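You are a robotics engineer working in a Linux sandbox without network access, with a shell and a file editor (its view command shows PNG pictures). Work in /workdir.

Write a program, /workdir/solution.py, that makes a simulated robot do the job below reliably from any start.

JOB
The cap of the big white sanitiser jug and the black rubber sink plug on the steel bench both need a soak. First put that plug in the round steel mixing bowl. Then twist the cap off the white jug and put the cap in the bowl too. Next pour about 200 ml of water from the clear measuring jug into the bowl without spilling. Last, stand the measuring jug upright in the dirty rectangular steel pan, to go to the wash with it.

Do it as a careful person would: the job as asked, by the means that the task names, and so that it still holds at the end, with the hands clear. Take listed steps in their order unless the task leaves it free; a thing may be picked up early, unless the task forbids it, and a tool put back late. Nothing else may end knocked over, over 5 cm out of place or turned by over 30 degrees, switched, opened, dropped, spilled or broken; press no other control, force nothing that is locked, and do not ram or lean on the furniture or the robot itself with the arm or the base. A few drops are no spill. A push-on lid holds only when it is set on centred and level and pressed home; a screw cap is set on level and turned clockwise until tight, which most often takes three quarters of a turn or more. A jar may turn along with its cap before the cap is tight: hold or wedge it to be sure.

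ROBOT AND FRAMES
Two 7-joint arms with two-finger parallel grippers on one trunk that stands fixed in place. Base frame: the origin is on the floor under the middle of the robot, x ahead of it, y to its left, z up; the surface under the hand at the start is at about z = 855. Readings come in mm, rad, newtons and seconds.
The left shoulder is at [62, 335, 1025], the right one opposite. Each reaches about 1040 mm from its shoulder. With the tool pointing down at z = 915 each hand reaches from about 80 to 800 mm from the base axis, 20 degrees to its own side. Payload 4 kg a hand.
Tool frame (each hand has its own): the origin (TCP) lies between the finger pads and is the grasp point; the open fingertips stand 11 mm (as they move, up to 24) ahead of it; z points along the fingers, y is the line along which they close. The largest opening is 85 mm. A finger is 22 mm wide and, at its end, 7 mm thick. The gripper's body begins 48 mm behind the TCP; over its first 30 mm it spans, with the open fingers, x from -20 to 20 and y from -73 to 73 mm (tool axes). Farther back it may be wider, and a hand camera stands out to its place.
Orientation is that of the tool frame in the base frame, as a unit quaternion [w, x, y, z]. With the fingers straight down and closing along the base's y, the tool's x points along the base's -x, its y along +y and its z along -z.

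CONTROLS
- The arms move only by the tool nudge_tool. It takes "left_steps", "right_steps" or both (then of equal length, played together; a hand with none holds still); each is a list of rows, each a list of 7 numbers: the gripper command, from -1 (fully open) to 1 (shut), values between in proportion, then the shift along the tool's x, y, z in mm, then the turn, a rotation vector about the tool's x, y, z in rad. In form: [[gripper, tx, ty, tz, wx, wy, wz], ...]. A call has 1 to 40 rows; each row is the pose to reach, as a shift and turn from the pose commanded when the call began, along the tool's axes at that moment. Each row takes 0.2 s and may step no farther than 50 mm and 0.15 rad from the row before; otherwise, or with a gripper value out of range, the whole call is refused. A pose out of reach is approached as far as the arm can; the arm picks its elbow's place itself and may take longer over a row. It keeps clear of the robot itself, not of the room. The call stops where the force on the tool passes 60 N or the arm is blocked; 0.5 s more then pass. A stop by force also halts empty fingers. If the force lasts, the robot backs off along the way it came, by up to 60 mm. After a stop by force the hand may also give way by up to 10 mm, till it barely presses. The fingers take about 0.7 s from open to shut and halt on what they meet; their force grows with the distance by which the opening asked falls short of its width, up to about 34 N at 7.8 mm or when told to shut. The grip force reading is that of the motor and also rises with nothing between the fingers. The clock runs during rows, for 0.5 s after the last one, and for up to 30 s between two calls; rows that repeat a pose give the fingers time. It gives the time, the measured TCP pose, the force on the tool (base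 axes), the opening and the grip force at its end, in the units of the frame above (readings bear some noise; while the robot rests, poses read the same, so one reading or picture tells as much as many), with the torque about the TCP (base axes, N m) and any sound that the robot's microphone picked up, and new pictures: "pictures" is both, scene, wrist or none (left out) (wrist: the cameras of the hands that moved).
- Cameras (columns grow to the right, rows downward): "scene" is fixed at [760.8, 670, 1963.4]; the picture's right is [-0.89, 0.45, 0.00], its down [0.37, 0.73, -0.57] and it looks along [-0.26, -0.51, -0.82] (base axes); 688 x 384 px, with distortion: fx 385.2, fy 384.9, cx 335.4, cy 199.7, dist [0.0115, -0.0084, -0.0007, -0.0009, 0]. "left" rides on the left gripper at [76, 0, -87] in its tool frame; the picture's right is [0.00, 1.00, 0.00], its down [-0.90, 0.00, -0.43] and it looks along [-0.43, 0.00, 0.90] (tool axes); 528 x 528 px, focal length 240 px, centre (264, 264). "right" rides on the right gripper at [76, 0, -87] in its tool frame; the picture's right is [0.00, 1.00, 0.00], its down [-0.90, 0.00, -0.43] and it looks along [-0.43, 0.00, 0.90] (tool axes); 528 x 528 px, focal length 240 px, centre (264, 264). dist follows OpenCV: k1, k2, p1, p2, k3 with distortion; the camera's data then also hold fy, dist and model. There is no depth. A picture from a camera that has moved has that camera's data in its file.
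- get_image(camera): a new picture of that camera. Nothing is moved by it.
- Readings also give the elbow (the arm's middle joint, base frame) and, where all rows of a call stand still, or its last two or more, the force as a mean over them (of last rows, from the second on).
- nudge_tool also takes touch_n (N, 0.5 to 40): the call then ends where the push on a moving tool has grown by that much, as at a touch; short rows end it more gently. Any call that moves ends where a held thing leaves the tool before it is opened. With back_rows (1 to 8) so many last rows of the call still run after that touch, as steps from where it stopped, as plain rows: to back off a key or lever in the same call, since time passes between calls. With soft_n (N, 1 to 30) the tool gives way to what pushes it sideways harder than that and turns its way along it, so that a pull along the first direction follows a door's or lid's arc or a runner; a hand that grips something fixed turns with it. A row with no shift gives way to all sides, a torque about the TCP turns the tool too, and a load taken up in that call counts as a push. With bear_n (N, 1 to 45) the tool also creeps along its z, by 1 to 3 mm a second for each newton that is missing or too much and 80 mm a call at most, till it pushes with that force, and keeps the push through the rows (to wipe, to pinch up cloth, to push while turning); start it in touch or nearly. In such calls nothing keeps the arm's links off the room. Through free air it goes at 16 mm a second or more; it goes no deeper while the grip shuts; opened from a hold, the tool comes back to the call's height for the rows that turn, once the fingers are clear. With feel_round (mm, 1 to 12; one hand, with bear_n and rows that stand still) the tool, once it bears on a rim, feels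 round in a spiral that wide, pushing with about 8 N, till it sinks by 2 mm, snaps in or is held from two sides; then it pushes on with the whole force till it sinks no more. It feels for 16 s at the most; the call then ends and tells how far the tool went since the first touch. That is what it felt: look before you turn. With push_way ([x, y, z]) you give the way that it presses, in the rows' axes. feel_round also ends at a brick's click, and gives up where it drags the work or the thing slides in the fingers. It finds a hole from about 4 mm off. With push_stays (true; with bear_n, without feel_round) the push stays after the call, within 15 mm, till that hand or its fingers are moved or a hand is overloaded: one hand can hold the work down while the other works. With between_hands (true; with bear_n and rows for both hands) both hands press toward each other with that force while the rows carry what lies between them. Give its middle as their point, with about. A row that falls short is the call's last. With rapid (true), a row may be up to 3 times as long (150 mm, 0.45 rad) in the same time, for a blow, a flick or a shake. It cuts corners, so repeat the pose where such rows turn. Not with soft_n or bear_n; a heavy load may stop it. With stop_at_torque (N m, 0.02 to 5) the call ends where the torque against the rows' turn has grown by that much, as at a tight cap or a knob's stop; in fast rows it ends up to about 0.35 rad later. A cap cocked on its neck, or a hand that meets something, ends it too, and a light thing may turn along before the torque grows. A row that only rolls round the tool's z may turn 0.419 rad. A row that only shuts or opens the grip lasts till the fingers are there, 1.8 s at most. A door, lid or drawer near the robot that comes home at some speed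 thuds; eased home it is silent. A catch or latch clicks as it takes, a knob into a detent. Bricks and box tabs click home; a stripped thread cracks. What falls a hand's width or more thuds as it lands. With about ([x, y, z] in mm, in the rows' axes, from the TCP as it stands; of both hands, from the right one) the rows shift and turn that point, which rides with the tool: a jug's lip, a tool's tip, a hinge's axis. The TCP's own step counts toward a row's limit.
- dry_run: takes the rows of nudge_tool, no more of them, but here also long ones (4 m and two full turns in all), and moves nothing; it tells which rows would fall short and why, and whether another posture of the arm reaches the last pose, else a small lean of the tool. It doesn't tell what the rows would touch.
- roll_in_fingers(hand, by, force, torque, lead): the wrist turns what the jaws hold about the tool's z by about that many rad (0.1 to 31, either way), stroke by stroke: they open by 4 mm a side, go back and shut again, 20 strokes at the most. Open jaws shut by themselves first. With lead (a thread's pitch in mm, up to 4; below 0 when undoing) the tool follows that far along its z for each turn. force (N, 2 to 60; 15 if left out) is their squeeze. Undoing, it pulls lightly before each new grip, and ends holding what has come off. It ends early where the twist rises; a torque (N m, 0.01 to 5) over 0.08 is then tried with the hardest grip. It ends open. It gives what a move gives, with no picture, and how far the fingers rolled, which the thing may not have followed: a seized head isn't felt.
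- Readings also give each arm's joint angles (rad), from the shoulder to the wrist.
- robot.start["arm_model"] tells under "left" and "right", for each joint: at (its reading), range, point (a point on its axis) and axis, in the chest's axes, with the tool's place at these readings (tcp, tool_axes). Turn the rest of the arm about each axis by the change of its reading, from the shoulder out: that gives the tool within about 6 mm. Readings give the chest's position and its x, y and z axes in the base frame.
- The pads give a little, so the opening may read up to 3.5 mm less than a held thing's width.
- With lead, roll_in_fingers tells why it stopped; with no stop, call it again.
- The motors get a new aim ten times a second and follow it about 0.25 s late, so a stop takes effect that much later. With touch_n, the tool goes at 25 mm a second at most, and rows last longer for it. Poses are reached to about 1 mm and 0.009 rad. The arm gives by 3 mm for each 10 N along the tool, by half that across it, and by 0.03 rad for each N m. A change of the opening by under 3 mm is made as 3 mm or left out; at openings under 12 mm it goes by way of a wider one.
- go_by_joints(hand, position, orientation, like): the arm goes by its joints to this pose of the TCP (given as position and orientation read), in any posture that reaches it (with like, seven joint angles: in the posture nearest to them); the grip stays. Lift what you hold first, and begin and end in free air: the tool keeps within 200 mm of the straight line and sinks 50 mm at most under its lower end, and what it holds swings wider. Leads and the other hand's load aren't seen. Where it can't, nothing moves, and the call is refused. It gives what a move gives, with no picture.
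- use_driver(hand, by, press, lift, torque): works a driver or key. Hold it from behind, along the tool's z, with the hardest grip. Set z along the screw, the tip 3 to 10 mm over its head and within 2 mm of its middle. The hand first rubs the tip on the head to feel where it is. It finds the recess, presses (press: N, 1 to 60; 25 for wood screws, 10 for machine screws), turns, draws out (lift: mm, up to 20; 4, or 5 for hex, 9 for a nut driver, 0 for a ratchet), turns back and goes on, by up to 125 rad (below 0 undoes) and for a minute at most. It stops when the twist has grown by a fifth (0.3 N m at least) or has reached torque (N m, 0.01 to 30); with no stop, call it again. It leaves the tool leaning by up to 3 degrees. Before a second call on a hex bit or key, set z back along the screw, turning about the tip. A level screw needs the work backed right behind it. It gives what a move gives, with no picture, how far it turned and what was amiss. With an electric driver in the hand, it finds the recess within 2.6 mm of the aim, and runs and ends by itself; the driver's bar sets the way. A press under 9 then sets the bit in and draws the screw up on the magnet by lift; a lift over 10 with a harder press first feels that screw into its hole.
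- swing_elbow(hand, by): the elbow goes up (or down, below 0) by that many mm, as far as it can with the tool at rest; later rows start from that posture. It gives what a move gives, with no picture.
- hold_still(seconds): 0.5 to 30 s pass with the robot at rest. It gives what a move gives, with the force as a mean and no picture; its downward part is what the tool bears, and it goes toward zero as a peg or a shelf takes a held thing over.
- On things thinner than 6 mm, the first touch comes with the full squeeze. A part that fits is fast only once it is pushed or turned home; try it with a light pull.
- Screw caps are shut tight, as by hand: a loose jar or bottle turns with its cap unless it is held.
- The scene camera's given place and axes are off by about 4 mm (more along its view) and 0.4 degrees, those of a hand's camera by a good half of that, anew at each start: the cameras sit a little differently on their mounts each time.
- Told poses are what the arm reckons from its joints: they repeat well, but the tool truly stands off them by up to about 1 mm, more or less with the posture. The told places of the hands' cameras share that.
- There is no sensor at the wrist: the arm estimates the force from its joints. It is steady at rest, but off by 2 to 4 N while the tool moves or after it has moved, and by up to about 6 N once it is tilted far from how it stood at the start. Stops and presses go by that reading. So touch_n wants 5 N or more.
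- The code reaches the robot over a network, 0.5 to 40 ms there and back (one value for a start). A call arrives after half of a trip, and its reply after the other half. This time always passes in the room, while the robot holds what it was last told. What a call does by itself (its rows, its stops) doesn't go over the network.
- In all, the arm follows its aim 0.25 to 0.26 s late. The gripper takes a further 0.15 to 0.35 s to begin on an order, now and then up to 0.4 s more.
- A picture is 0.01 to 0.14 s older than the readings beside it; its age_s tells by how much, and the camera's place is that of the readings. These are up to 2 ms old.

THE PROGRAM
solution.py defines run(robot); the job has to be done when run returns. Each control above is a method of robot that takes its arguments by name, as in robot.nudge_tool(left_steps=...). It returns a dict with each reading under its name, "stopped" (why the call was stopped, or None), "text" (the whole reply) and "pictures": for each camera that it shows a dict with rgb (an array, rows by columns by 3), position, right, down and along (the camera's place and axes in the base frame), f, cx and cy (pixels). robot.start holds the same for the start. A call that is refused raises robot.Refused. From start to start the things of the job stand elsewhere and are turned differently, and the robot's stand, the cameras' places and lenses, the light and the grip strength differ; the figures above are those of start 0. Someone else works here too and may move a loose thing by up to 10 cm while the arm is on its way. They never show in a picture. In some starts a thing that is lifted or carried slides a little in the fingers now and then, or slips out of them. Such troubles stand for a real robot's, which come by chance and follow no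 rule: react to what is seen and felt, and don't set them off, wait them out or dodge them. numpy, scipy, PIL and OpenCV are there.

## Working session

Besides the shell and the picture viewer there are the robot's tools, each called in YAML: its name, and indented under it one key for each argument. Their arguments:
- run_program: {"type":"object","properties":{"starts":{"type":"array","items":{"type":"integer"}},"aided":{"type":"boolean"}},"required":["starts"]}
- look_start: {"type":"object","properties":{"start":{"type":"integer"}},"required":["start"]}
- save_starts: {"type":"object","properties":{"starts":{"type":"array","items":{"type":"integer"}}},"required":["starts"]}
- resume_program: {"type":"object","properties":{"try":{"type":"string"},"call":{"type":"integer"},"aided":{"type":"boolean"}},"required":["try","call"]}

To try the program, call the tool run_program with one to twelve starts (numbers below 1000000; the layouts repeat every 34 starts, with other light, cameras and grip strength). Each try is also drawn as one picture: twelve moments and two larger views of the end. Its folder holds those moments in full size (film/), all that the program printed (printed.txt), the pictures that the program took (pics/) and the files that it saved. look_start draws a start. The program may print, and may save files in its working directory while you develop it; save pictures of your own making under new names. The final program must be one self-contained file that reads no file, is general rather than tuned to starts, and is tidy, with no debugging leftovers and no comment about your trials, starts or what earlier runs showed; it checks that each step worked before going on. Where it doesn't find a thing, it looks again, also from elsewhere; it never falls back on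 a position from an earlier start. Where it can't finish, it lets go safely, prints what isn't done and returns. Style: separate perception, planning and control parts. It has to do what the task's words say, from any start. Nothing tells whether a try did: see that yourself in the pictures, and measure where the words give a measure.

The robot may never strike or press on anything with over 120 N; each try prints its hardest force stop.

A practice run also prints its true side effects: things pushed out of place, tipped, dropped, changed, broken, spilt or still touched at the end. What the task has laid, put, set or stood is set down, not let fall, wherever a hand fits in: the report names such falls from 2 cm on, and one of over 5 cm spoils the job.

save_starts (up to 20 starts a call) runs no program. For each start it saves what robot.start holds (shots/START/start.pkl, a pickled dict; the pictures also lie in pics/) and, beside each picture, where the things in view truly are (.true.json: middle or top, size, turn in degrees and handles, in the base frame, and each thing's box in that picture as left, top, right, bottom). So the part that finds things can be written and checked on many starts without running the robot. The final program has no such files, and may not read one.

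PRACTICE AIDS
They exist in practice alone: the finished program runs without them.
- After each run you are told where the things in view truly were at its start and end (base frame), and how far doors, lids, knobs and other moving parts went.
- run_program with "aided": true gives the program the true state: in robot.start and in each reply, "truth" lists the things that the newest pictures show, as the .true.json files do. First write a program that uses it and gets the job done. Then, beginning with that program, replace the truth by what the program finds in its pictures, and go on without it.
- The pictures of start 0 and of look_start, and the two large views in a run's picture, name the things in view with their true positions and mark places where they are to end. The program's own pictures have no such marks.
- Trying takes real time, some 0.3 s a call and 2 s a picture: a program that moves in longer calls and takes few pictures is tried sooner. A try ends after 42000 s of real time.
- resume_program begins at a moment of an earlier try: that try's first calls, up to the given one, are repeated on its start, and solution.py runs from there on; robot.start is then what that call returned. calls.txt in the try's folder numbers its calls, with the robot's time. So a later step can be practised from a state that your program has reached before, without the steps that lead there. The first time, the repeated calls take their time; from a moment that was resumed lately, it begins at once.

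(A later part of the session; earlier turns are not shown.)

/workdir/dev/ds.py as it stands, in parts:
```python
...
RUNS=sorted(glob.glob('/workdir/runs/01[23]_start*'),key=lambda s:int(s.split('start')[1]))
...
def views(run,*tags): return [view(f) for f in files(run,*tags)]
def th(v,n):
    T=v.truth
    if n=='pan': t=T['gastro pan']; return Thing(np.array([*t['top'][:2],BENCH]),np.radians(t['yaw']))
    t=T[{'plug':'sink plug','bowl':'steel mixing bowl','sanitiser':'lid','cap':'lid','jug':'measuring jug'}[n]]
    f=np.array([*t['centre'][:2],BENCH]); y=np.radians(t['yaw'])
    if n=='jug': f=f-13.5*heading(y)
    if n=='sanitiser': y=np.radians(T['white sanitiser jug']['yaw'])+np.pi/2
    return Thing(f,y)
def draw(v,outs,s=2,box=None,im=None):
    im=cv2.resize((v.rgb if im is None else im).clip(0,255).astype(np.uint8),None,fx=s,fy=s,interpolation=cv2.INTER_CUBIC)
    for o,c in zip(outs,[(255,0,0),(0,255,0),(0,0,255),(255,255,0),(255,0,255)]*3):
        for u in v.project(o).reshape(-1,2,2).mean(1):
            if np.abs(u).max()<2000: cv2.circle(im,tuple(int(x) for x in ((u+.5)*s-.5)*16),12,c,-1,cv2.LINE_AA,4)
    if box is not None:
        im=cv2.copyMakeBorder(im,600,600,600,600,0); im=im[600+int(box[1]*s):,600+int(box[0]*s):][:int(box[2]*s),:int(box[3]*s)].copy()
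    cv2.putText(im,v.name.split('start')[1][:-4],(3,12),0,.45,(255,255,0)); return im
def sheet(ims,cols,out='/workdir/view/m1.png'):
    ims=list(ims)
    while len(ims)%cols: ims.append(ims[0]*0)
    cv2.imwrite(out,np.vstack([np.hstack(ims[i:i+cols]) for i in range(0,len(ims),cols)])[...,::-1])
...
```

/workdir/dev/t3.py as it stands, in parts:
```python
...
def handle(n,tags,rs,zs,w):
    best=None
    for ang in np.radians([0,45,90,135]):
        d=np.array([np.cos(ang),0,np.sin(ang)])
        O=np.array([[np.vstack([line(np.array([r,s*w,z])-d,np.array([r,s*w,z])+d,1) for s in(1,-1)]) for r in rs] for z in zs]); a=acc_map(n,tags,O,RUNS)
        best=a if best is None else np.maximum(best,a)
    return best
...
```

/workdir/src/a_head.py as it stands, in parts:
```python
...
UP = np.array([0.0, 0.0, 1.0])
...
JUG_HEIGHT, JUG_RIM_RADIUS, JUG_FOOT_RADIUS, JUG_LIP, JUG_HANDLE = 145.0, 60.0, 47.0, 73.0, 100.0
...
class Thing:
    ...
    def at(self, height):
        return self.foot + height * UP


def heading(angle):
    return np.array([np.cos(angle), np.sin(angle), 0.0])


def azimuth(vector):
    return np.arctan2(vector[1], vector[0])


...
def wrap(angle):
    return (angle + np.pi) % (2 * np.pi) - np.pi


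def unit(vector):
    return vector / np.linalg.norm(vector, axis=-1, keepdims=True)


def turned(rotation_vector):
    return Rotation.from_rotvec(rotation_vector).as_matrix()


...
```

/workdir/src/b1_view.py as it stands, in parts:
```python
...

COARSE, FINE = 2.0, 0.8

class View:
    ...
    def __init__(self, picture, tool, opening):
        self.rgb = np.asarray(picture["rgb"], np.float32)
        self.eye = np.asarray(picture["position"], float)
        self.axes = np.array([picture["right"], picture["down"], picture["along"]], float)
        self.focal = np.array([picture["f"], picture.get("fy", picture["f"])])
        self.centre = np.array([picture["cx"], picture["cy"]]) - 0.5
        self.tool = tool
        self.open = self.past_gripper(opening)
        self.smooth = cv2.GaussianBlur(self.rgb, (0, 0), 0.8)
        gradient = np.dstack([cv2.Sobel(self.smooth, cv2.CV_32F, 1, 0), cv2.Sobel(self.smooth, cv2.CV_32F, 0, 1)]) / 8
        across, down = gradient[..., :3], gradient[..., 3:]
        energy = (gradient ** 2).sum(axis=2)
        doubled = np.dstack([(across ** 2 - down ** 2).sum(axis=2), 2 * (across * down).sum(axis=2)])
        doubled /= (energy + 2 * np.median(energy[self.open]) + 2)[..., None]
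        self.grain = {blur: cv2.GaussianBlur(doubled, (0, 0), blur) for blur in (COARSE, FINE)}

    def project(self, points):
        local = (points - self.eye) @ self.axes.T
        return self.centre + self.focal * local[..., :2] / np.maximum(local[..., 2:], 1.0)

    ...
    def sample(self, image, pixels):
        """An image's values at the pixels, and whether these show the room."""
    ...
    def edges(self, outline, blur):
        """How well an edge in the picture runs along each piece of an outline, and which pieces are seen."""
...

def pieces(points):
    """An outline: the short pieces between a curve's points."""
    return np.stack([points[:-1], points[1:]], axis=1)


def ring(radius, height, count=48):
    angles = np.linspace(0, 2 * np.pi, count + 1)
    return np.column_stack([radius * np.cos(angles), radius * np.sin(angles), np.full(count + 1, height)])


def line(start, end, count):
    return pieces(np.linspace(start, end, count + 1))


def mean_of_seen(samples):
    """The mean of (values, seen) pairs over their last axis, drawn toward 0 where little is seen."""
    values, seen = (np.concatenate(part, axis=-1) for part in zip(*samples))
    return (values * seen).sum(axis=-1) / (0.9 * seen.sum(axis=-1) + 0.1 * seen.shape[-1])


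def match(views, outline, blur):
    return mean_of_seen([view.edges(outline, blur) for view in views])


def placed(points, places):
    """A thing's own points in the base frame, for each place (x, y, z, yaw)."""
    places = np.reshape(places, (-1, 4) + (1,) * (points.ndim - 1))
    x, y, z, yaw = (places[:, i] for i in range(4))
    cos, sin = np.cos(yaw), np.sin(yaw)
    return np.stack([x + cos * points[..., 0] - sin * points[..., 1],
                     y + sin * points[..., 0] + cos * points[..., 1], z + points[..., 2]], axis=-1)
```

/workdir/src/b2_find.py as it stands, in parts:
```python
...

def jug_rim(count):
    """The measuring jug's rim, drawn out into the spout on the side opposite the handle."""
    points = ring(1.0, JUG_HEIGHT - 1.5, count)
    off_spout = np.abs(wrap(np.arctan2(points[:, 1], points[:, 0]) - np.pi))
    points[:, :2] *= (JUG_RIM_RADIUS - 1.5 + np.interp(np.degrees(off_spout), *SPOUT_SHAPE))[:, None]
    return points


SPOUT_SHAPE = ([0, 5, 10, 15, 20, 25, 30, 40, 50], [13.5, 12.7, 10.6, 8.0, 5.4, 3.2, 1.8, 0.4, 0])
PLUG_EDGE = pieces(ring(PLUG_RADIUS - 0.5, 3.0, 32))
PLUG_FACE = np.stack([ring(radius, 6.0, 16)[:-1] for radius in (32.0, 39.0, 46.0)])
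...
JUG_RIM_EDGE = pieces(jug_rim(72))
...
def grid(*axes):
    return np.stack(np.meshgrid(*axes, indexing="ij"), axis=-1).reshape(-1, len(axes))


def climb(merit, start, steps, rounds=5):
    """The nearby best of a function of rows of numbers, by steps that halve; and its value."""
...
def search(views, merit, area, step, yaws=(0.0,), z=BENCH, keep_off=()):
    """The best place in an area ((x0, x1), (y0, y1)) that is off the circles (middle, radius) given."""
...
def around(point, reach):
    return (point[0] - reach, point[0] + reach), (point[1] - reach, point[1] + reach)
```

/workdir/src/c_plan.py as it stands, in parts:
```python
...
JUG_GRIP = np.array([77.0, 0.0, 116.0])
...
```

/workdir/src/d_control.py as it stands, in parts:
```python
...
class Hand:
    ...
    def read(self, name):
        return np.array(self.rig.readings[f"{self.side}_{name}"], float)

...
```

View /workdir/view/m1.png

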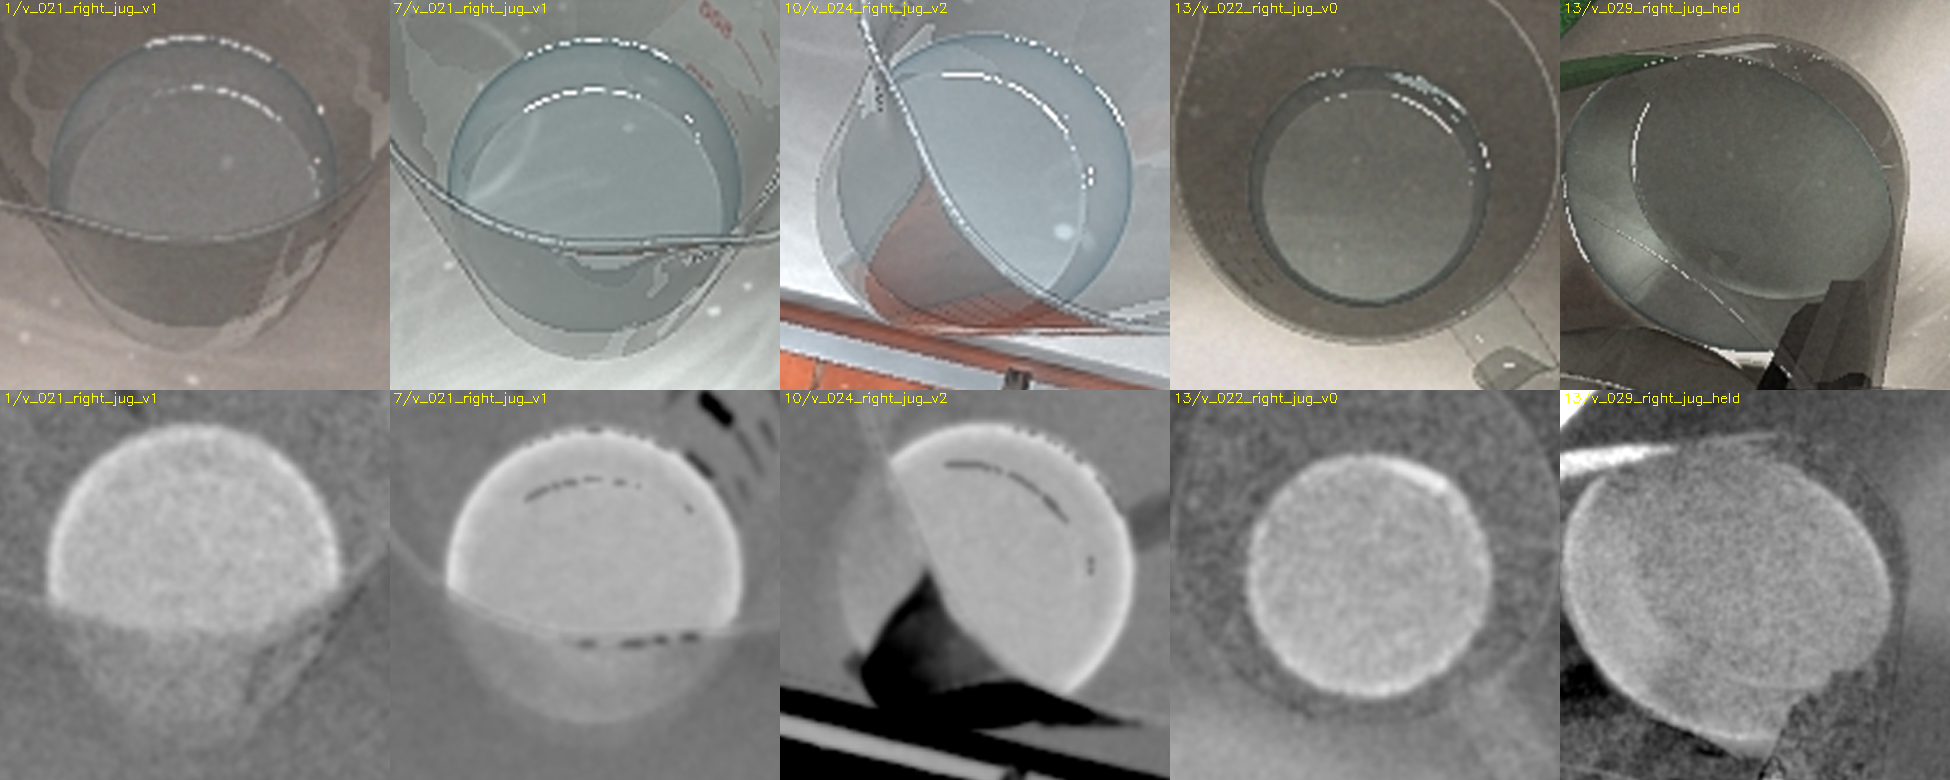

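```bash
cd /workdir/dev; cat > t6.py <<'E'
from ds import *
data=[]
for run in RUNS:
    vs=views(run,'jug_v0','jug_v1','jug_v2','jug_v3'); T=th(vs[-1],'jug')
    for v in vs: v.grain[1.3]=cv2.GaussianBlur(v.grain[FINE],(0,0),1.0)
    p,s=climb(lambda r:match(vs,placed(JUG_RIM_EDGE,r),1.3),[*T.foot,T.yaw],(1.5,1.5,1.5,0),4)
    t=search(vs,jug_merit,around(T.foot,6),3,np.radians(np.arange(0,360,4)))
    print(run.split('start')[1],np.round(p[:3]-T.foot,1),round(s,2),'| free yaw',round(np.degrees(wrap(t.yaw-T.yaw)),1),round(t.score,2)); data.append((vs,p))
base=jug_rim(144); drs=np.arange(-5,5.1,.5); dzs=np.arange(-9,7.1,1.)
rad=unit(base*[1,1,0]); O=np.array([[pieces(base+dr*rad+dz*UP) for dr in drs] for dz in dzs]); acc=0; cnt=0
for vs,p in data:
    for v in vs:
        e,s=v.edges(placed(O,p)[0],1.3); acc=acc+e*s; cnt=cnt+s
acc=acc/cnt; acc=(acc+acc[...,::-1])/2
for k in list(range(0,50,8))+list(range(50,72,2)):
    a=acc[...,k:k+2].mean(-1); i,j=np.unravel_index(a.argmax(),a.shape); print(180-(k+1)*2.5,'r',round(np.hypot(*base[k+1,:2])+drs[j],1),'z',base[k,2]+dzs[i],round(a.max(),2),end=' ; ')
E
python t6.py
```

```text
1 [-0.2  0.6 -3.4] 0.55 | free yaw 0.2 0.53
2 [1.1 3.4 0.6] 0.55 | free yaw -1.5 0.54
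3 [0.8 0.9 0.2] 0.6 | free yaw -0.8 0.59
4 [-0.8  1.9  0.2] 0.6 | free yaw -0.2 0.59
5 [-1.1  2.6  1.7] 0.61 | free yaw -0.3 0.6
6 [-1.3 -1.1  3.2] 0.61 | free yaw 0.3 0.59
7 [-2.6 -1.1  0.8] 0.61 | free yaw 0.5 0.59
8 [-2.1 -2.2 -0.6] 0.56 | free yaw 0.5 0.55
9 [1.3 2.2 0.9] 0.61 | free yaw -0.7 0.59
10 [-0.2  2.8  1.1] 0.58 | free yaw -1.0 0.57
11 [ 2.8 -3.4  2.8] 0.58 | free yaw 1.8 0.59
12 [ 0.6 -0.9 -0.8] 0.57 | free yaw 0.2 0.56
13 [1.7 0.  2.6] 0.57 | free yaw -0.7 0.56
14 [ 0.9  0.  -0.8] 0.59 | free yaw -1.0 0.58
15 [-1.7  1.7  2.1] 0.51 | free yaw 2.0 0.51
16 [-0.8 -2.1  4.9] 0.59 | free yaw 1.2 0.58
17 [ 2.2 -0.6 -0.4] 0.62 | free yaw 1.0 0.6
18 [ 0.8 -0.9 -5.6] 0.58 | free yaw -0.5 0.55
19 [-0.6  0.2 -1.5] 0.59 | free yaw -0.5 0.58
20 [ 0.6 -0.6 -2.6] 0.54 | free yaw 1.0 0.52
177.5 r 58.5 z 142.5 0.49 ; 157.5 r 58.5 z 143.5 0.62 ; 137.5 r 58.5 z 143.5 0.59 ; 117.5 r 59.0 z 143.5 0.61 ; 97.5 r 59.0 z 142.5 0.6 ; 77.5 r 59.0 z 143.5 0.58 ; 57.5 r 59.0 z 143.5 0.59 ; 52.5 r 59.0 z 143.5 0.61 ; 47.5 r 59.1 z 143.5 0.58 ; 42.5 r 59.3 z 143.5 0.6 ; 37.5 r 59.2 z 143.5 0.61 ; 32.5 r 60.0 z 143.5 0.63 ; 27.5 r 60.5 z 143.5 0.61 ; 22.5 r 61.8 z 144.5 0.59 ; 17.5 r 63.7 z 144.5 0.57 ; 12.5 r 66.3 z 144.5 0.58 ; 7.5 r 69.2 z 144.5 0.59 ; 2.5 r 70.1 z 145.5 0.59 ; 
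```

```bash
cd /workdir; python - <<'E'
s=open('src/b2_find.py').read()
a=s.index('def jug_rim(count):'); b=s.index('PLUG_EDGE =')
s=s[:a]+'''def jug_rim(count):
    """The measuring jug's rim, drawn out into the spout on the side opposite the handle."""
    points = ring(1.0, JUG_HEIGHT - 1.5, count)
    spout = np.exp(-(np.degrees(wrap(np.arctan2(points[:, 1], points[:, 0]) - np.pi)) / 19.0) ** 2)
    points[:, :2] *= (58.9 + 11.5 * spout)[:, None]
    points[:, 2] += 1.5 * spout
    return points


'''+s[b:]
open('src/b2_find.py','w').write(s)
s=open('src/b1_view.py').read().replace("COARSE, FINE = 2.0, 0.8","COARSE, FINE = 2.2, 1.2")
s=s.replace("""    def project(self, points):""","""        red, green, blue = np.moveaxis(self.smooth, 2, 0)
        self.tint = (((green + blue) / 2 - red) / (self.smooth.mean(axis=2) + 10))[..., None]

    def project(self, points):""").replace("(COARSE, FINE)}\n\n","(COARSE, FINE)}\n")
s=s.replace('''

def pieces(''','''
    def tint_step(self, outline):
        """How much bluer it is just inside each piece of an anticlockwise outline seen from above."""
        ends = self.project(outline)
        inward = 1.3 * unit((ends[..., 1, :] - ends[..., 0, :])[..., ::-1] * [1, -1] + 1e-9)
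        inside, seen = self.sample(self.tint, ends.mean(axis=-2) + inward)
        outside, also_seen = self.sample(self.tint, ends.mean(axis=-2) - inward)
        return np.tanh((inside - outside)[..., 0] / 0.05), seen & also_seen


def pieces(''')
open('src/b1_view.py','w').write(s)
E
cd dev; cat > t7.py <<'E'
from ds import *
U=pieces(ring(1,0,72))
def disc(rows): return U*rows[:,3,None,None,None]+rows[:,None,None,:3]
def wat(vs,rows): return mean_of_seen([v.tint_step(disc(rows)) for v in vs])
for run in RUNS:
    vs=views(run,'jug_v0','jug_v1','jug_v2','jug_v3'); T=th(vs[-1],'jug'); out=[]
    for sub in(vs,vs[:2],vs[2:]):
        p,s=climb(lambda r:match(sub,placed(JUG_RIM_EDGE,r),FINE),[*T.foot,T.yaw],(1.5,1.5,1.5,.02),5)
        rows=grid([p[0]],[p[1]],p[2]+np.arange(20,70,1.),[49.5]); w,s=climb(lambda r:wat(sub,r),rows[wat(sub,rows).argmax()],(1,1,1,.5),5)
        out.append(f'lvl {w[2]-p[2]:.1f} r {w[3]:.1f} dxy {np.round(w[:2]-p[:2],1)} s {s:.2f}')
    print(run.split('start')[1],' | '.join(out))
E
python t7.py
```

```text
1 lvl 41.5 r 50.5 dxy [1.1 0.2] s 0.61 | lvl 40.8 r 50.9 dxy [1.1 0.4] s 0.67 | lvl 41.8 r 49.9 dxy [1.1 0.5] s 0.56
2 lvl 48.5 r 49.8 dxy [1.2 0.2] s 0.59 | lvl 51.8 r 49.3 dxy [ 0.4 -0.5] s 0.64 | lvl 48.1 r 49.8 dxy [1.4 0.3] s 0.56
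3 lvl 37.5 r 50.7 dxy [0.3 0.8] s 0.62 | lvl 38.6 r 50.7 dxy [0.2 0.6] s 0.66 | lvl 36.9 r 50.6 dxy [0.1 0.8] s 0.58
4 lvl 49.1 r 50.6 dxy [ 0.4 -0.1] s 0.64 | lvl 51.2 r 50.2 dxy [-0.2 -0.4] s 0.67 | lvl 48.9 r 50.6 dxy [ 0.1 -0.2] s 0.61
5 lvl 41.1 r 49.9 dxy [ 0.2 -0.1] s 0.62 | lvl 36.6 r 51.5 dxy [0.4 0.4] s 0.66 | lvl 41.4 r 49.5 dxy [ 0.2 -0.4] s 0.58
6 lvl 42.0 r 50.5 dxy [1.1 0.4] s 0.61 | lvl 40.2 r 51.2 dxy [1.2 0.4] s 0.68 | lvl 42.8 r 50.1 dxy [1.  0.4] s 0.55
7 lvl 40.7 r 50.5 dxy [0.2 0. ] s 0.69 | lvl 39.2 r 50.9 dxy [ 0.6 -0.2] s 0.73 | lvl 40.9 r 50.5 dxy [0.  0.1] s 0.67
8 lvl 42.5 r 50.4 dxy [ 0.4 -0.4] s 0.60 | lvl 42.8 r 50.6 dxy [ 0.1 -1.1] s 0.64 | lvl 42.7 r 50.3 dxy [0.6 0.1] s 0.57
9 lvl 44.1 r 50.8 dxy [-0.1  0.1] s 0.61 | lvl 44.7 r 50.8 dxy [-0.2  0.6] s 0.67 | lvl 45.2 r 49.9 dxy [ 0.3 -0.8] s 0.56
10 lvl 40.1 r 51.0 dxy [-0.1  0.9] s 0.60 | lvl 44.6 r 49.5 dxy [ 0.6 -0.2] s 0.63 | lvl 40.2 r 51.0 dxy [-0.2  1. ] s 0.58
11 lvl 37.5 r 50.5 dxy [ 1.2 -0.2] s 0.58 | lvl 33.1 r 51.5 dxy [ 2.5 -0.2] s 0.64 | lvl 38.4 r 50.2 dxy [ 0.8 -0.2] s 0.53
12 lvl 38.4 r 50.9 dxy [0.5 0.8] s 0.62 | lvl 38.8 r 51.0 dxy [0.4 0.7] s 0.70 | lvl 38.2 r 50.8 dxy [0.8 0.5] s 0.53
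13 lvl 48.8 r 50.1 dxy [ 0.6 -0.1] s 0.60 | lvl 46.6 r 51.4 dxy [0.9 0.1] s 0.69 | lvl 48.5 r 50.0 dxy [ 1.2 -0.3] s 0.54
14 lvl 42.8 r 51.2 dxy [1.2 0.2] s 0.59 | lvl 42.6 r 51.2 dxy [1.7 0.3] s 0.66 | lvl 43.1 r 51.1 dxy [0.9 0.1] s 0.53
15 lvl 48.6 r 51.0 dxy [0.7 0.2] s 0.61 | lvl 47.9 r 51.3 dxy [0.8 0.4] s 0.64 | lvl 47.9 r 50.7 dxy [ 1.4 -0.1] s 0.58
16 lvl 41.2 r 50.0 dxy [ 0.2 -0.1] s 0.57 | lvl 39.9 r 50.5 dxy [0.8 0.8] s 0.64 | lvl 41.2 r 49.8 dxy [ 0.1 -1. ] s 0.52
17 lvl 41.9 r 51.0 dxy [ 1.1 -0.1] s 0.60 | lvl 40.4 r 51.4 dxy [ 1.  -0.1] s 0.67 | lvl 43.0 r 50.6 dxy [ 1.1 -0.2] s 0.55
18 lvl 47.2 r 51.4 dxy [-0.5  0.5] s 0.64 | lvl 43.2 r 52.3 dxy [0.8 0.9] s 0.70 | lvl 47.4 r 51.2 dxy [-0.8  0.6] s 0.59
19 lvl 37.8 r 51.2 dxy [1.1 0.3] s 0.59 | lvl 38.1 r 51.1 dxy [1.1 0.6] s 0.65 | lvl 37.8 r 51.2 dxy [0.9 0.5] s 0.53
20 lvl 43.1 r 51.1 dxy [0.1 0.3] s 0.58 | lvl 40.1 r 51.2 dxy [ 1.1 -0.4] s 0.65 | lvl 42.9 r 51.2 dxy [0.  0.6] s 0.51
```

```bash
cd /workdir/dev; cat > t8.py <<'E'
from ds import *
ims=[]
for run,tag in[(RUNS[9],'jug_held'),(RUNS[17],'pan_over')]:
    v=views(run,tag)[0]; x0=0 if v.project(th(v,'jug').at(v.truth['measuring jug']['centre'][2]-927))[0]<264 else 168
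    g=v.rgb; g=(g-cv2.GaussianBlur(g,(0,0),12))*2.5+110
    ims.append(draw(v,[],2.6,(x0,160,360,340),g)[:880,:930])
sheet(ims,2)
E
python t8.py
```

```text
(no output)
```

View /workdir/view/m1.png

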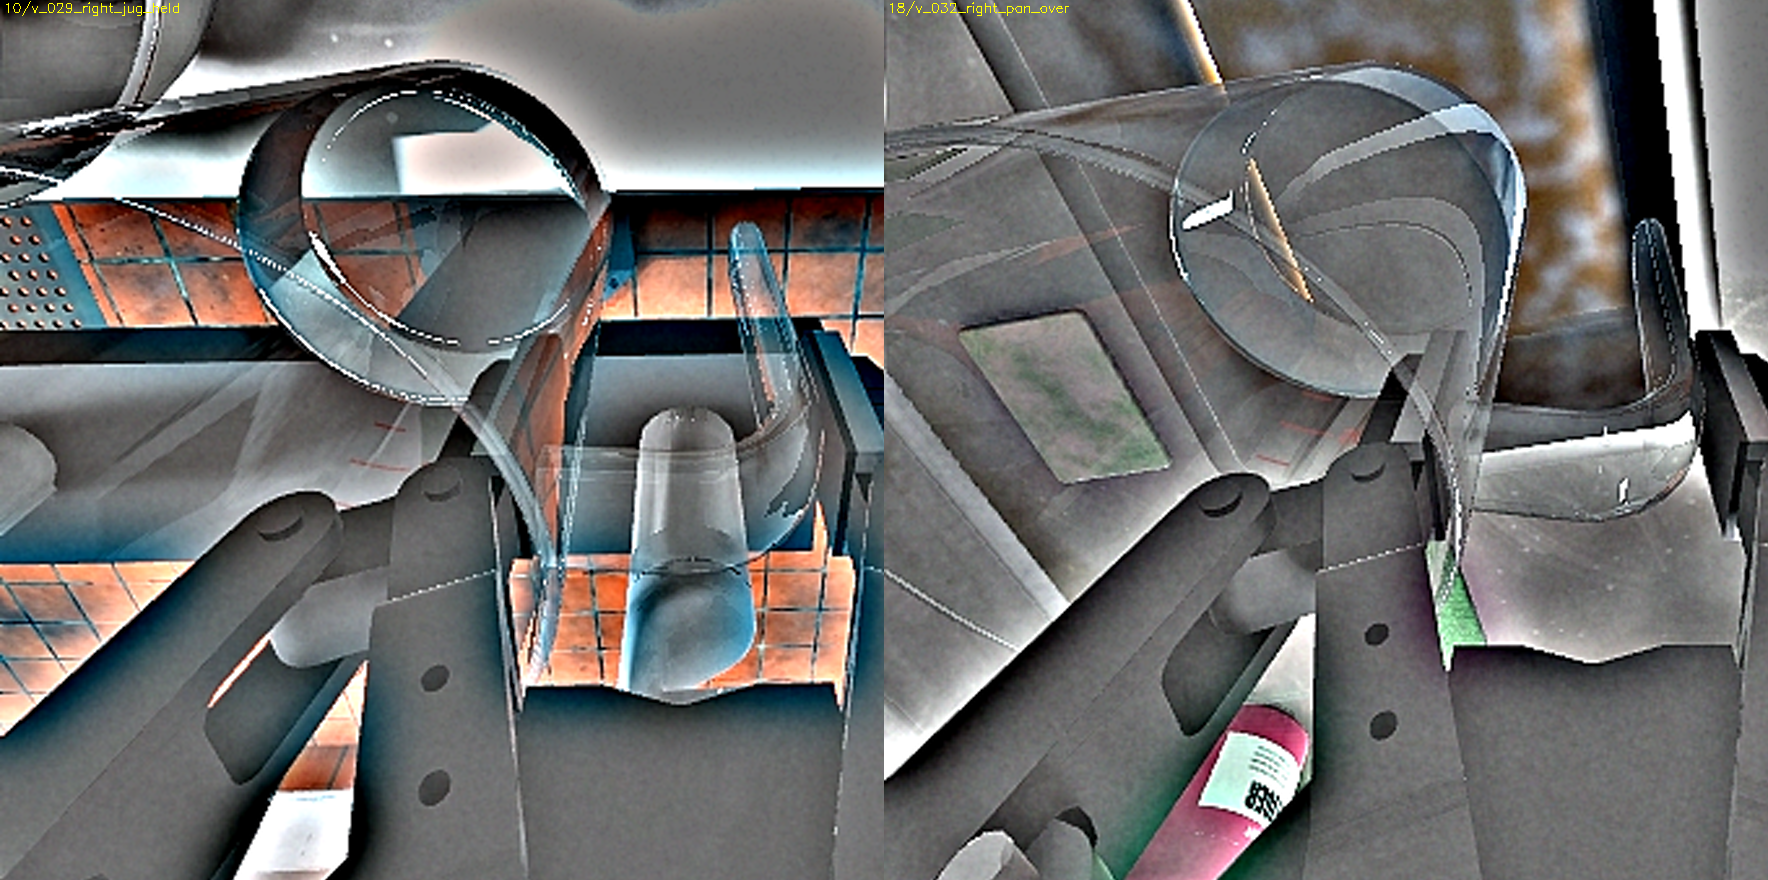

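```bash
cd /workdir/dev; cat > t9.py <<'E'
from ds import *
import pickle
def outline(eye,P):
    r0,r1,rf,zf,rw,zfoot,hw,hro,hri=P
    out=[]
    rim=jug_rim(96); rad=unit(rim*[1,1,0])
    d=np.hypot(*eye[:2]); az=azimuth(eye); k=(r1-r0)/145
    off=np.arccos(np.clip((r0+k*eye[2])/d,-1,1))
    for s in(1,-1): out.append(line(r0*heading(az+s*off)+(k*8)*heading(az+s*off)+8*UP,(r0+k*115)*heading(az+s*off)+115*UP,20))
    a=np.linspace(az-off,az+off,21); out.append(pieces(np.column_stack([r0*np.cos(a),r0*np.sin(a),0*a+zfoot])))
    out.append(pieces(ring(rf,zf,32)))
    across=unit(np.cross(np.gradient(rim,axis=0),rim-eye))
    out.append(np.vstack([pieces(rim+s*rw*across) for s in(1,-1)]))
    return out
def pose_pts(o,rows,foot,axes,tool):
    Rm=Rotation.from_rotvec(rows[:,3:]).as_matrix(); piv=JUG_GRIP
    own=np.einsum('nij,pkj->npki',Rm,o-piv)+piv+rows[:,None,None,:3]
    return tool.point+(foot+own@axes.T)@tool.axes.T
P0=np.array([49.5,60,46,5,1.2,1,9,100,87])
def nominal(v,ref):
    s=np.sign(ref); axes=np.array([[0,s,0],[s,0,0],[0,0,-1.]]).T  # own x -> s*tool y
    return -axes@JUG_GRIP,axes
def fit(v,P,start=None):
    s=-(v.tool.axes.T@(np.array(v.truth['measuring jug']['centre'])-v.tool.point))[1]; foot,axes=nominal(v,s)
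    eye=axes.T@(v.tool.axes.T@(v.eye-v.tool.point)-foot); o=np.vstack(outline(eye,P))
    m=lambda rows,b:match([v],pose_pts(o,rows,foot,axes,v.tool),b)
    if start is None:
        rows=grid([-3,0,3],[-3,0,3],np.arange(-30,8,3.),[0],np.radians(np.arange(-8,4,1.)),[0]); start=rows[m(rows,COARSE).argmax()]
        start,_=climb(lambda r:m(r,COARSE),start,(1.5,1.5,1.5,.012,.012,.03),2)
    p,sc=climb(lambda r:m(r,FINE),start,(.7,.7,.7,.005,.005,.015),3)
    return p,sc,foot,axes
def parts(v,P,p,foot,axes):
    Rm=turned(p[3:]); eye=Rm.T@(axes.T@(v.tool.axes.T@(v.eye-v.tool.point)-foot)-JUG_GRIP-p[:3])+JUG_GRIP
    return [pose_pts(o,p[None],foot,axes,v.tool)[0] for o in outline(eye,P)]
if __name__=='__main__':
    vs=[v for run in RUNS[8:] for v in views(run,'jug_shut','jug_rolled') if 'right' in v.name]; P=P0.copy(); fits=[None]*len(vs)
    for it in range(3):
        fits=[fit(v,P,f and f[0]) for v,f in zip(vs,fits)]
        def tot(P): return np.mean([match([v],np.vstack(parts(v,P,f[0],f[2],f[3])),FINE) for v,f in zip(vs,fits)])
        for i in range(6):
            c=[P+np.eye(9)[i]*d for d in np.arange(-2,2.1,.25)*(2 if i in(3,5) else .4 if i==4 else 1)]; P=c[int(np.argmax([tot(x) for x in c]))]
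        print(P[:6],round(tot(P),3),np.round(np.mean([[match([v],o,FINE) for o in parts(v,P,f[0],f[2],f[3])] for v,f in zip(vs,fits)],0),2))
    for v,f in zip(vs,fits): print(v.name.split('start')[1][:-4],np.round(f[0][:3],1),np.round(np.degrees(f[0][3:]),1),round(f[1],2),v.truth['measuring jug']['tilt'])
    sheet([draw(v,parts(v,P,f[0],f[2],f[3]),1.7,(0,160,528,300))[:505,:895] for v,f in list(zip(vs,fits))[3::6]],2)
E
time python t9.py
```

```text
[49.25 60.   48.    2.    0.9   0.5 ] 0.503 [0.69 0.7  0.75 0.36 0.34]
[49.   60.   49.75  5.    0.9   0.5 ] 0.531 [0.69 0.69 0.77 0.45 0.36]
[49.   60.   50.25  6.    0.9   0.5 ] 0.537 [0.69 0.7  0.78 0.47 0.36]
9/v_028_right_jug_shut [-2.   1.8 -1. ] [ 0.5 -0.8  1.3] 0.5 0
9/v_030_right_jug_rolled [-3.9  1.  -6.2] [ 1.5 -3.2  1.1] 0.49 1
10/v_028_right_jug_shut [-4.2 -4.5 -6. ] [ 0.4 -0.8 -0.9] 0.54 1
10/v_030_right_jug_rolled [-1.4 -3.6 -1.4] [-0.3 -1.5 -1.9] 0.48 1
11/v_028_right_jug_shut [-0.2 -0.2  3.9] [0.9 1.6 1.5] 0.45 0
11/v_030_right_jug_rolled [-0.3 -3.2  5. ] [ 0.3 -0.9  1.3] 0.63 2
12/v_028_right_jug_shut [ 3.  -1.2  1.6] [-0.4 -0.4 -1.3] 0.65 0
12/v_030_right_jug_rolled [ 1.6 -0.4 -2.8] [ 0.8 -1.6  0.2] 0.47 1
13/v_028_right_jug_shut [-0.2  2.6 -2.8] [ 1.3 -1.   3. ] 0.46 0
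13/v_030_right_jug_rolled [-1.5  2.2 -3.9] [ 0.6 -2.6  3.7] 0.47 1
14/v_028_right_jug_shut [-0.5 -3.9 -3.2] [ 1.1 -0.4 -1.9] 0.49 0
14/v_030_right_jug_rolled [-4.2 -3.8 -5.3] [ 1.1 -1.8 -1.5] 0.5 1
15/v_028_right_jug_shut [ 3.4 -5.1  1.6] [-0.2 -0.2 -1.7] 0.6 0
15/v_030_right_jug_rolled [ 1.7  1.8 -0.7] [-0.4 -0.6  2.6] 0.58 1
16/v_031_right_jug_shut [-4.5  3.1 -1. ] [-1.3 -1.1 -0.4] 0.49 0
16/v_033_right_jug_rolled [0.5 1.4 9.5] [ 0.7 -0.7  2.4] 0.61 2
17/v_028_right_jug_shut [-1.6  0.9 -4.4] [-0.3 -1.   0.4] 0.6 0
17/v_030_right_jug_rolled [-1.9  0.2 -7.2] [-0.3 -0.8 -0.4] 0.6 1
18/v_028_right_jug_shut [ -2.   -1.8 -12.1] [ 0.8 -1.8  2.4] 0.52 0
18/v_030_right_jug_rolled [  0.7  -2.7 -10.6] [-0.3 -4.6 -1.1] 0.5 4
19/v_028_right_jug_shut [ 2.9  0.8 -1.4] [-0.4  0.7 -0.6] 0.53 0
19/v_030_right_jug_rolled [1.8 2.1 1.9] [ 0.5 -0.9  0.4] 0.66 1
20/v_028_right_jug_shut [ 0.8  6.9 -2.8] [-0.7 -0.6  4.1] 0.51 0
20/v_030_right_jug_rolled [-0.1  1.9 -0.2] [ 0.4 -0.6  1.9] 0.61 2
real	2m5.553s
user	2m2.859s
sys	0m1.500s
```

View /workdir/view/m1.png

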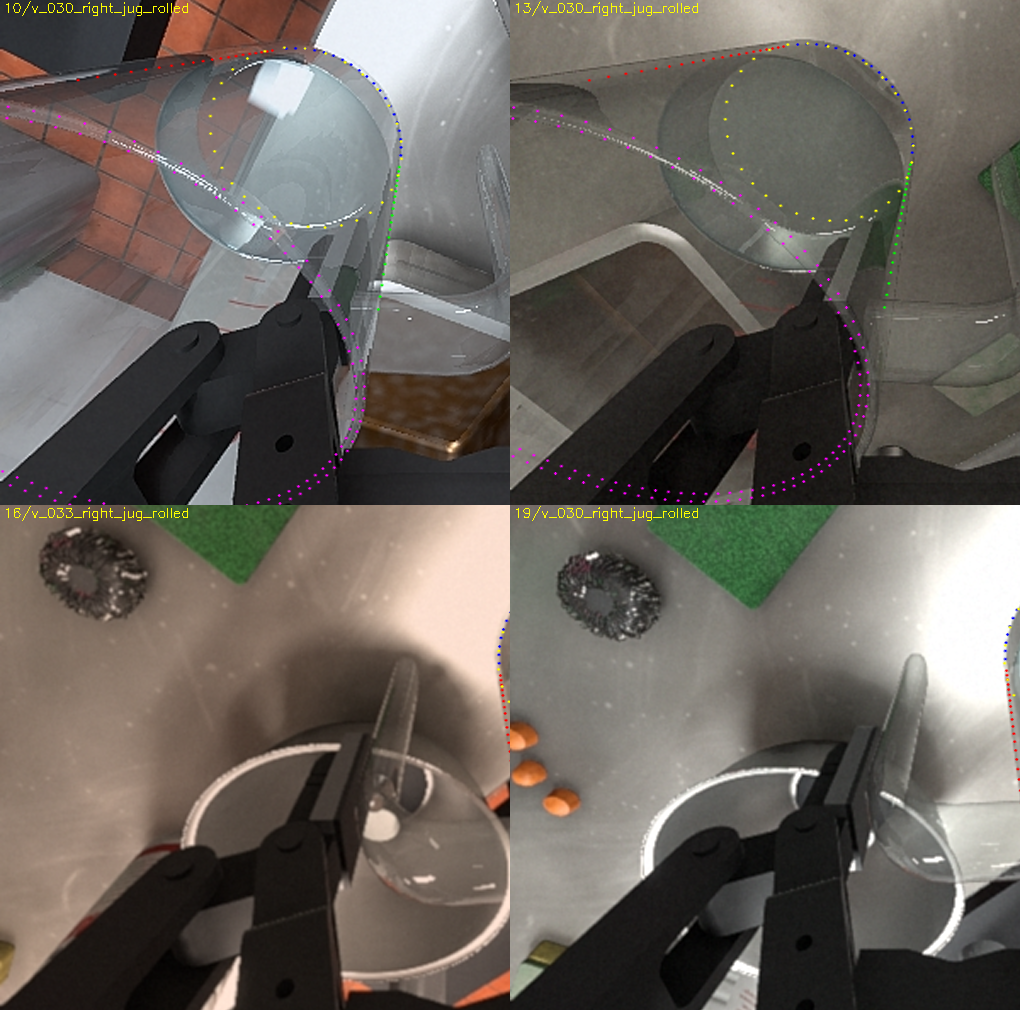

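```bash
cd /workdir/dev; cat > t10.py <<'E'
from t9 import *
SIG=np.array([3,3,15,.035,.07,.07])
def fit(v,P,start=None):
    s=-(v.tool.axes.T@(np.array(v.truth['measuring jug']['centre'])-v.tool.point))[1]; foot,axes=nominal(v,s)
    def ol(p): return np.vstack(outline(turned(p[3:]).T@(axes.T@(v.tool.axes.T@(v.eye-v.tool.point)-foot)-JUG_GRIP-p[:3])+JUG_GRIP,P))
    o=ol(np.zeros(6) if start is None else start)
    seen=v.edges(pose_pts(o,np.zeros((1,6)),foot,axes,v.tool),FINE)[1][0]; o=o[seen]
    px=v.project(pose_pts(o,np.vstack([np.zeros(6),np.diag(SIG)*.01]),foot,axes,v.tool)); n=unit(px[0,:,1]-px[0,:,0])[:,::-1]*[1,-1]
    J=((px[1:]-px[0]).mean(2)*n).sum(-1)*100; w,V=np.linalg.eigh(J@J.T/len(o)+np.eye(6)*.5); B=(V/np.sqrt(w)).T*SIG
    m=lambda q,b:match([v],pose_pts(o,q@B,foot,axes,v.tool),b)-.002*((q@B/SIG)**2).sum(1)
    if start is None:
        rows=grid([-3,0,3],[-3,0,3],np.arange(-30,8,2.),[0],np.radians(np.arange(-8,4,1.)),[0])@np.linalg.inv(B); val=m(rows,COARSE)
        q,_=max((climb(lambda r:m(r,COARSE),rows[i],[1.]*6,1) for i in np.argsort(-val)[:4]),key=lambda x:x[1])
    else: q=start@np.linalg.inv(B)
    q,sc=climb(lambda r:m(r,FINE),q,[.5]*6,3)
    return q@B,sc,foot,axes
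if __name__=='__main__':
    vs=[v for run in RUNS[8:] for v in views(run,'jug_shut','jug_rolled') if 'right' in v.name]; P=np.array([49.5,60,48,13,1.1,.5,9,100,87]); fits=[None]*len(vs)
    for it in range(4):
        fits=[fit(v,P,f and f[0] if it!=2 else None) for v,f in zip(vs,fits)]
        def tot(P): return np.mean([match([v],np.vstack(parts(v,P,f[0],f[2],f[3])),FINE) for v,f in zip(vs,fits)])
        for i in(2,3,0,1,4,5):
            c=[P+np.eye(9)[i]*d for d in np.arange(-1.5,1.6,.25)*(2 if i in(3,5) else .4 if i==4 else 1)]; P=c[int(np.argmax([tot(x) for x in c]))]
        print(P[:6],round(tot(P),3),np.round(np.mean([[match([v],o,FINE) for o in parts(v,P,f[0],f[2],f[3])] for v,f in zip(vs,fits)],0),2))
    for v,f in zip(vs,fits): print(v.name.split('start')[1][:-4].replace('right_jug_',''),np.round(f[0][:3],1),np.round(np.degrees(f[0][3:]),1),round(f[1],2),v.truth['measuring jug']['tilt'])
    sheet([draw(v,parts(v,P,f[0],f[2],f[3]),1.7,(0 if v.project(th(v,'jug').at(200))[0]<264 else 228,160,300,260))[:440,:505] for v,f in list(zip(vs,fits))[3::4]],3)
E
time python t10.py
```

```text
[49.25 60.   49.5  10.    0.9   0.  ] 0.538 [0.71 0.7  0.77 0.47 0.35]
[49.   60.25 50.5   9.    0.8   0.5 ] 0.552 [0.7  0.7  0.78 0.52 0.36]
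[49.   60.25 50.5   9.    0.8   1.  ] 0.554 [0.71 0.69 0.79 0.53 0.36]
[49.   60.25 50.5   9.    0.8   1.5 ] 0.556 [0.71 0.7  0.79 0.53 0.36]
9/v_028_shut [-0.2  3.9  4. ] [-0.5  0.   0.8] 0.6 0
9/v_030_rolled [-2.  -0.7 -2.8] [ 0.9 -2.2 -1.3] 0.59 1
10/v_028_shut [-3.4 -0.  -2.4] [ 0.1 -0.2  0.1] 0.67 1
10/v_030_rolled [-0.5  4.1  1.5] [-0.2 -0.3  1.8] 0.57 1
11/v_028_shut [-1.2  1.   3.6] [-0.3  0.2  3.5] 0.58 0
11/v_030_rolled [-2.9 -1.5 -2.3] [-1.2 -2.2 -0.6] 0.72 2
12/v_028_shut [-0.8  4.9 -3. ] [ 0.2 -1.4  4.4] 0.75 0
12/v_030_rolled [-0.3  2.4 -4.6] [ 1.  -2.9  2.9] 0.53 1
13/v_028_shut [1.1 2.8 3.3] [ 0.2 -0.6  0.6] 0.55 0
13/v_030_rolled [-2.   1.8 -1.1] [ 0.6 -3.   1.4] 0.57 1
14/v_028_shut [ 0.3 -1.8  0.4] [ 0.2 -0.4 -1.4] 0.59 0
14/v_030_rolled [-3.6  1.5 -4.3] [ 0.7 -1.5  2.3] 0.58 1
15/v_028_shut [ 3.3 -0.2  1.5] [-0.1 -0.1  1.9] 0.68 0
15/v_030_rolled [1.9 3.3 1.1] [-0.3 -1.5  3.8] 0.69 1
16/v_031_shut [-3.6  4.7  1.1] [-0.7  0.   1.7] 0.55 0
16/v_033_rolled [-0.9  0.7  7.2] [ 0.2 -1.4  1.2] 0.72 2
17/v_028_shut [-1.5  1.  -4.5] [-0.4 -1.5  0.4] 0.69 0
17/v_030_rolled [-0.5 -2.   0.5] [ 0.4 -0.5  0.5] 0.72 1
18/v_028_shut [ 2.8  4.4 -4. ] [0.4 0.1 4.1] 0.64 0
18/v_030_rolled [ -2.1   5.5 -13.6] [-0.6 -5.8  5.8] 0.58 4
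19/v_028_shut [ 3.1 -1.5 -0.5] [-0.2  0.3 -2.2] 0.62 0
19/v_030_rolled [-0.7  2.  -1.4] [ 0.1 -1.8 -0.5] 0.73 1
20/v_028_shut [ 0.8 -3.3 -2.7] [-0.5 -0.6 -3.7] 0.58 0
20/v_030_rolled [-0.1 -2.  -0.2] [ 0.6 -1.  -1.1] 0.71 2
real	1m40.659s
user	1m37.898s
sys	0m1.625s
```

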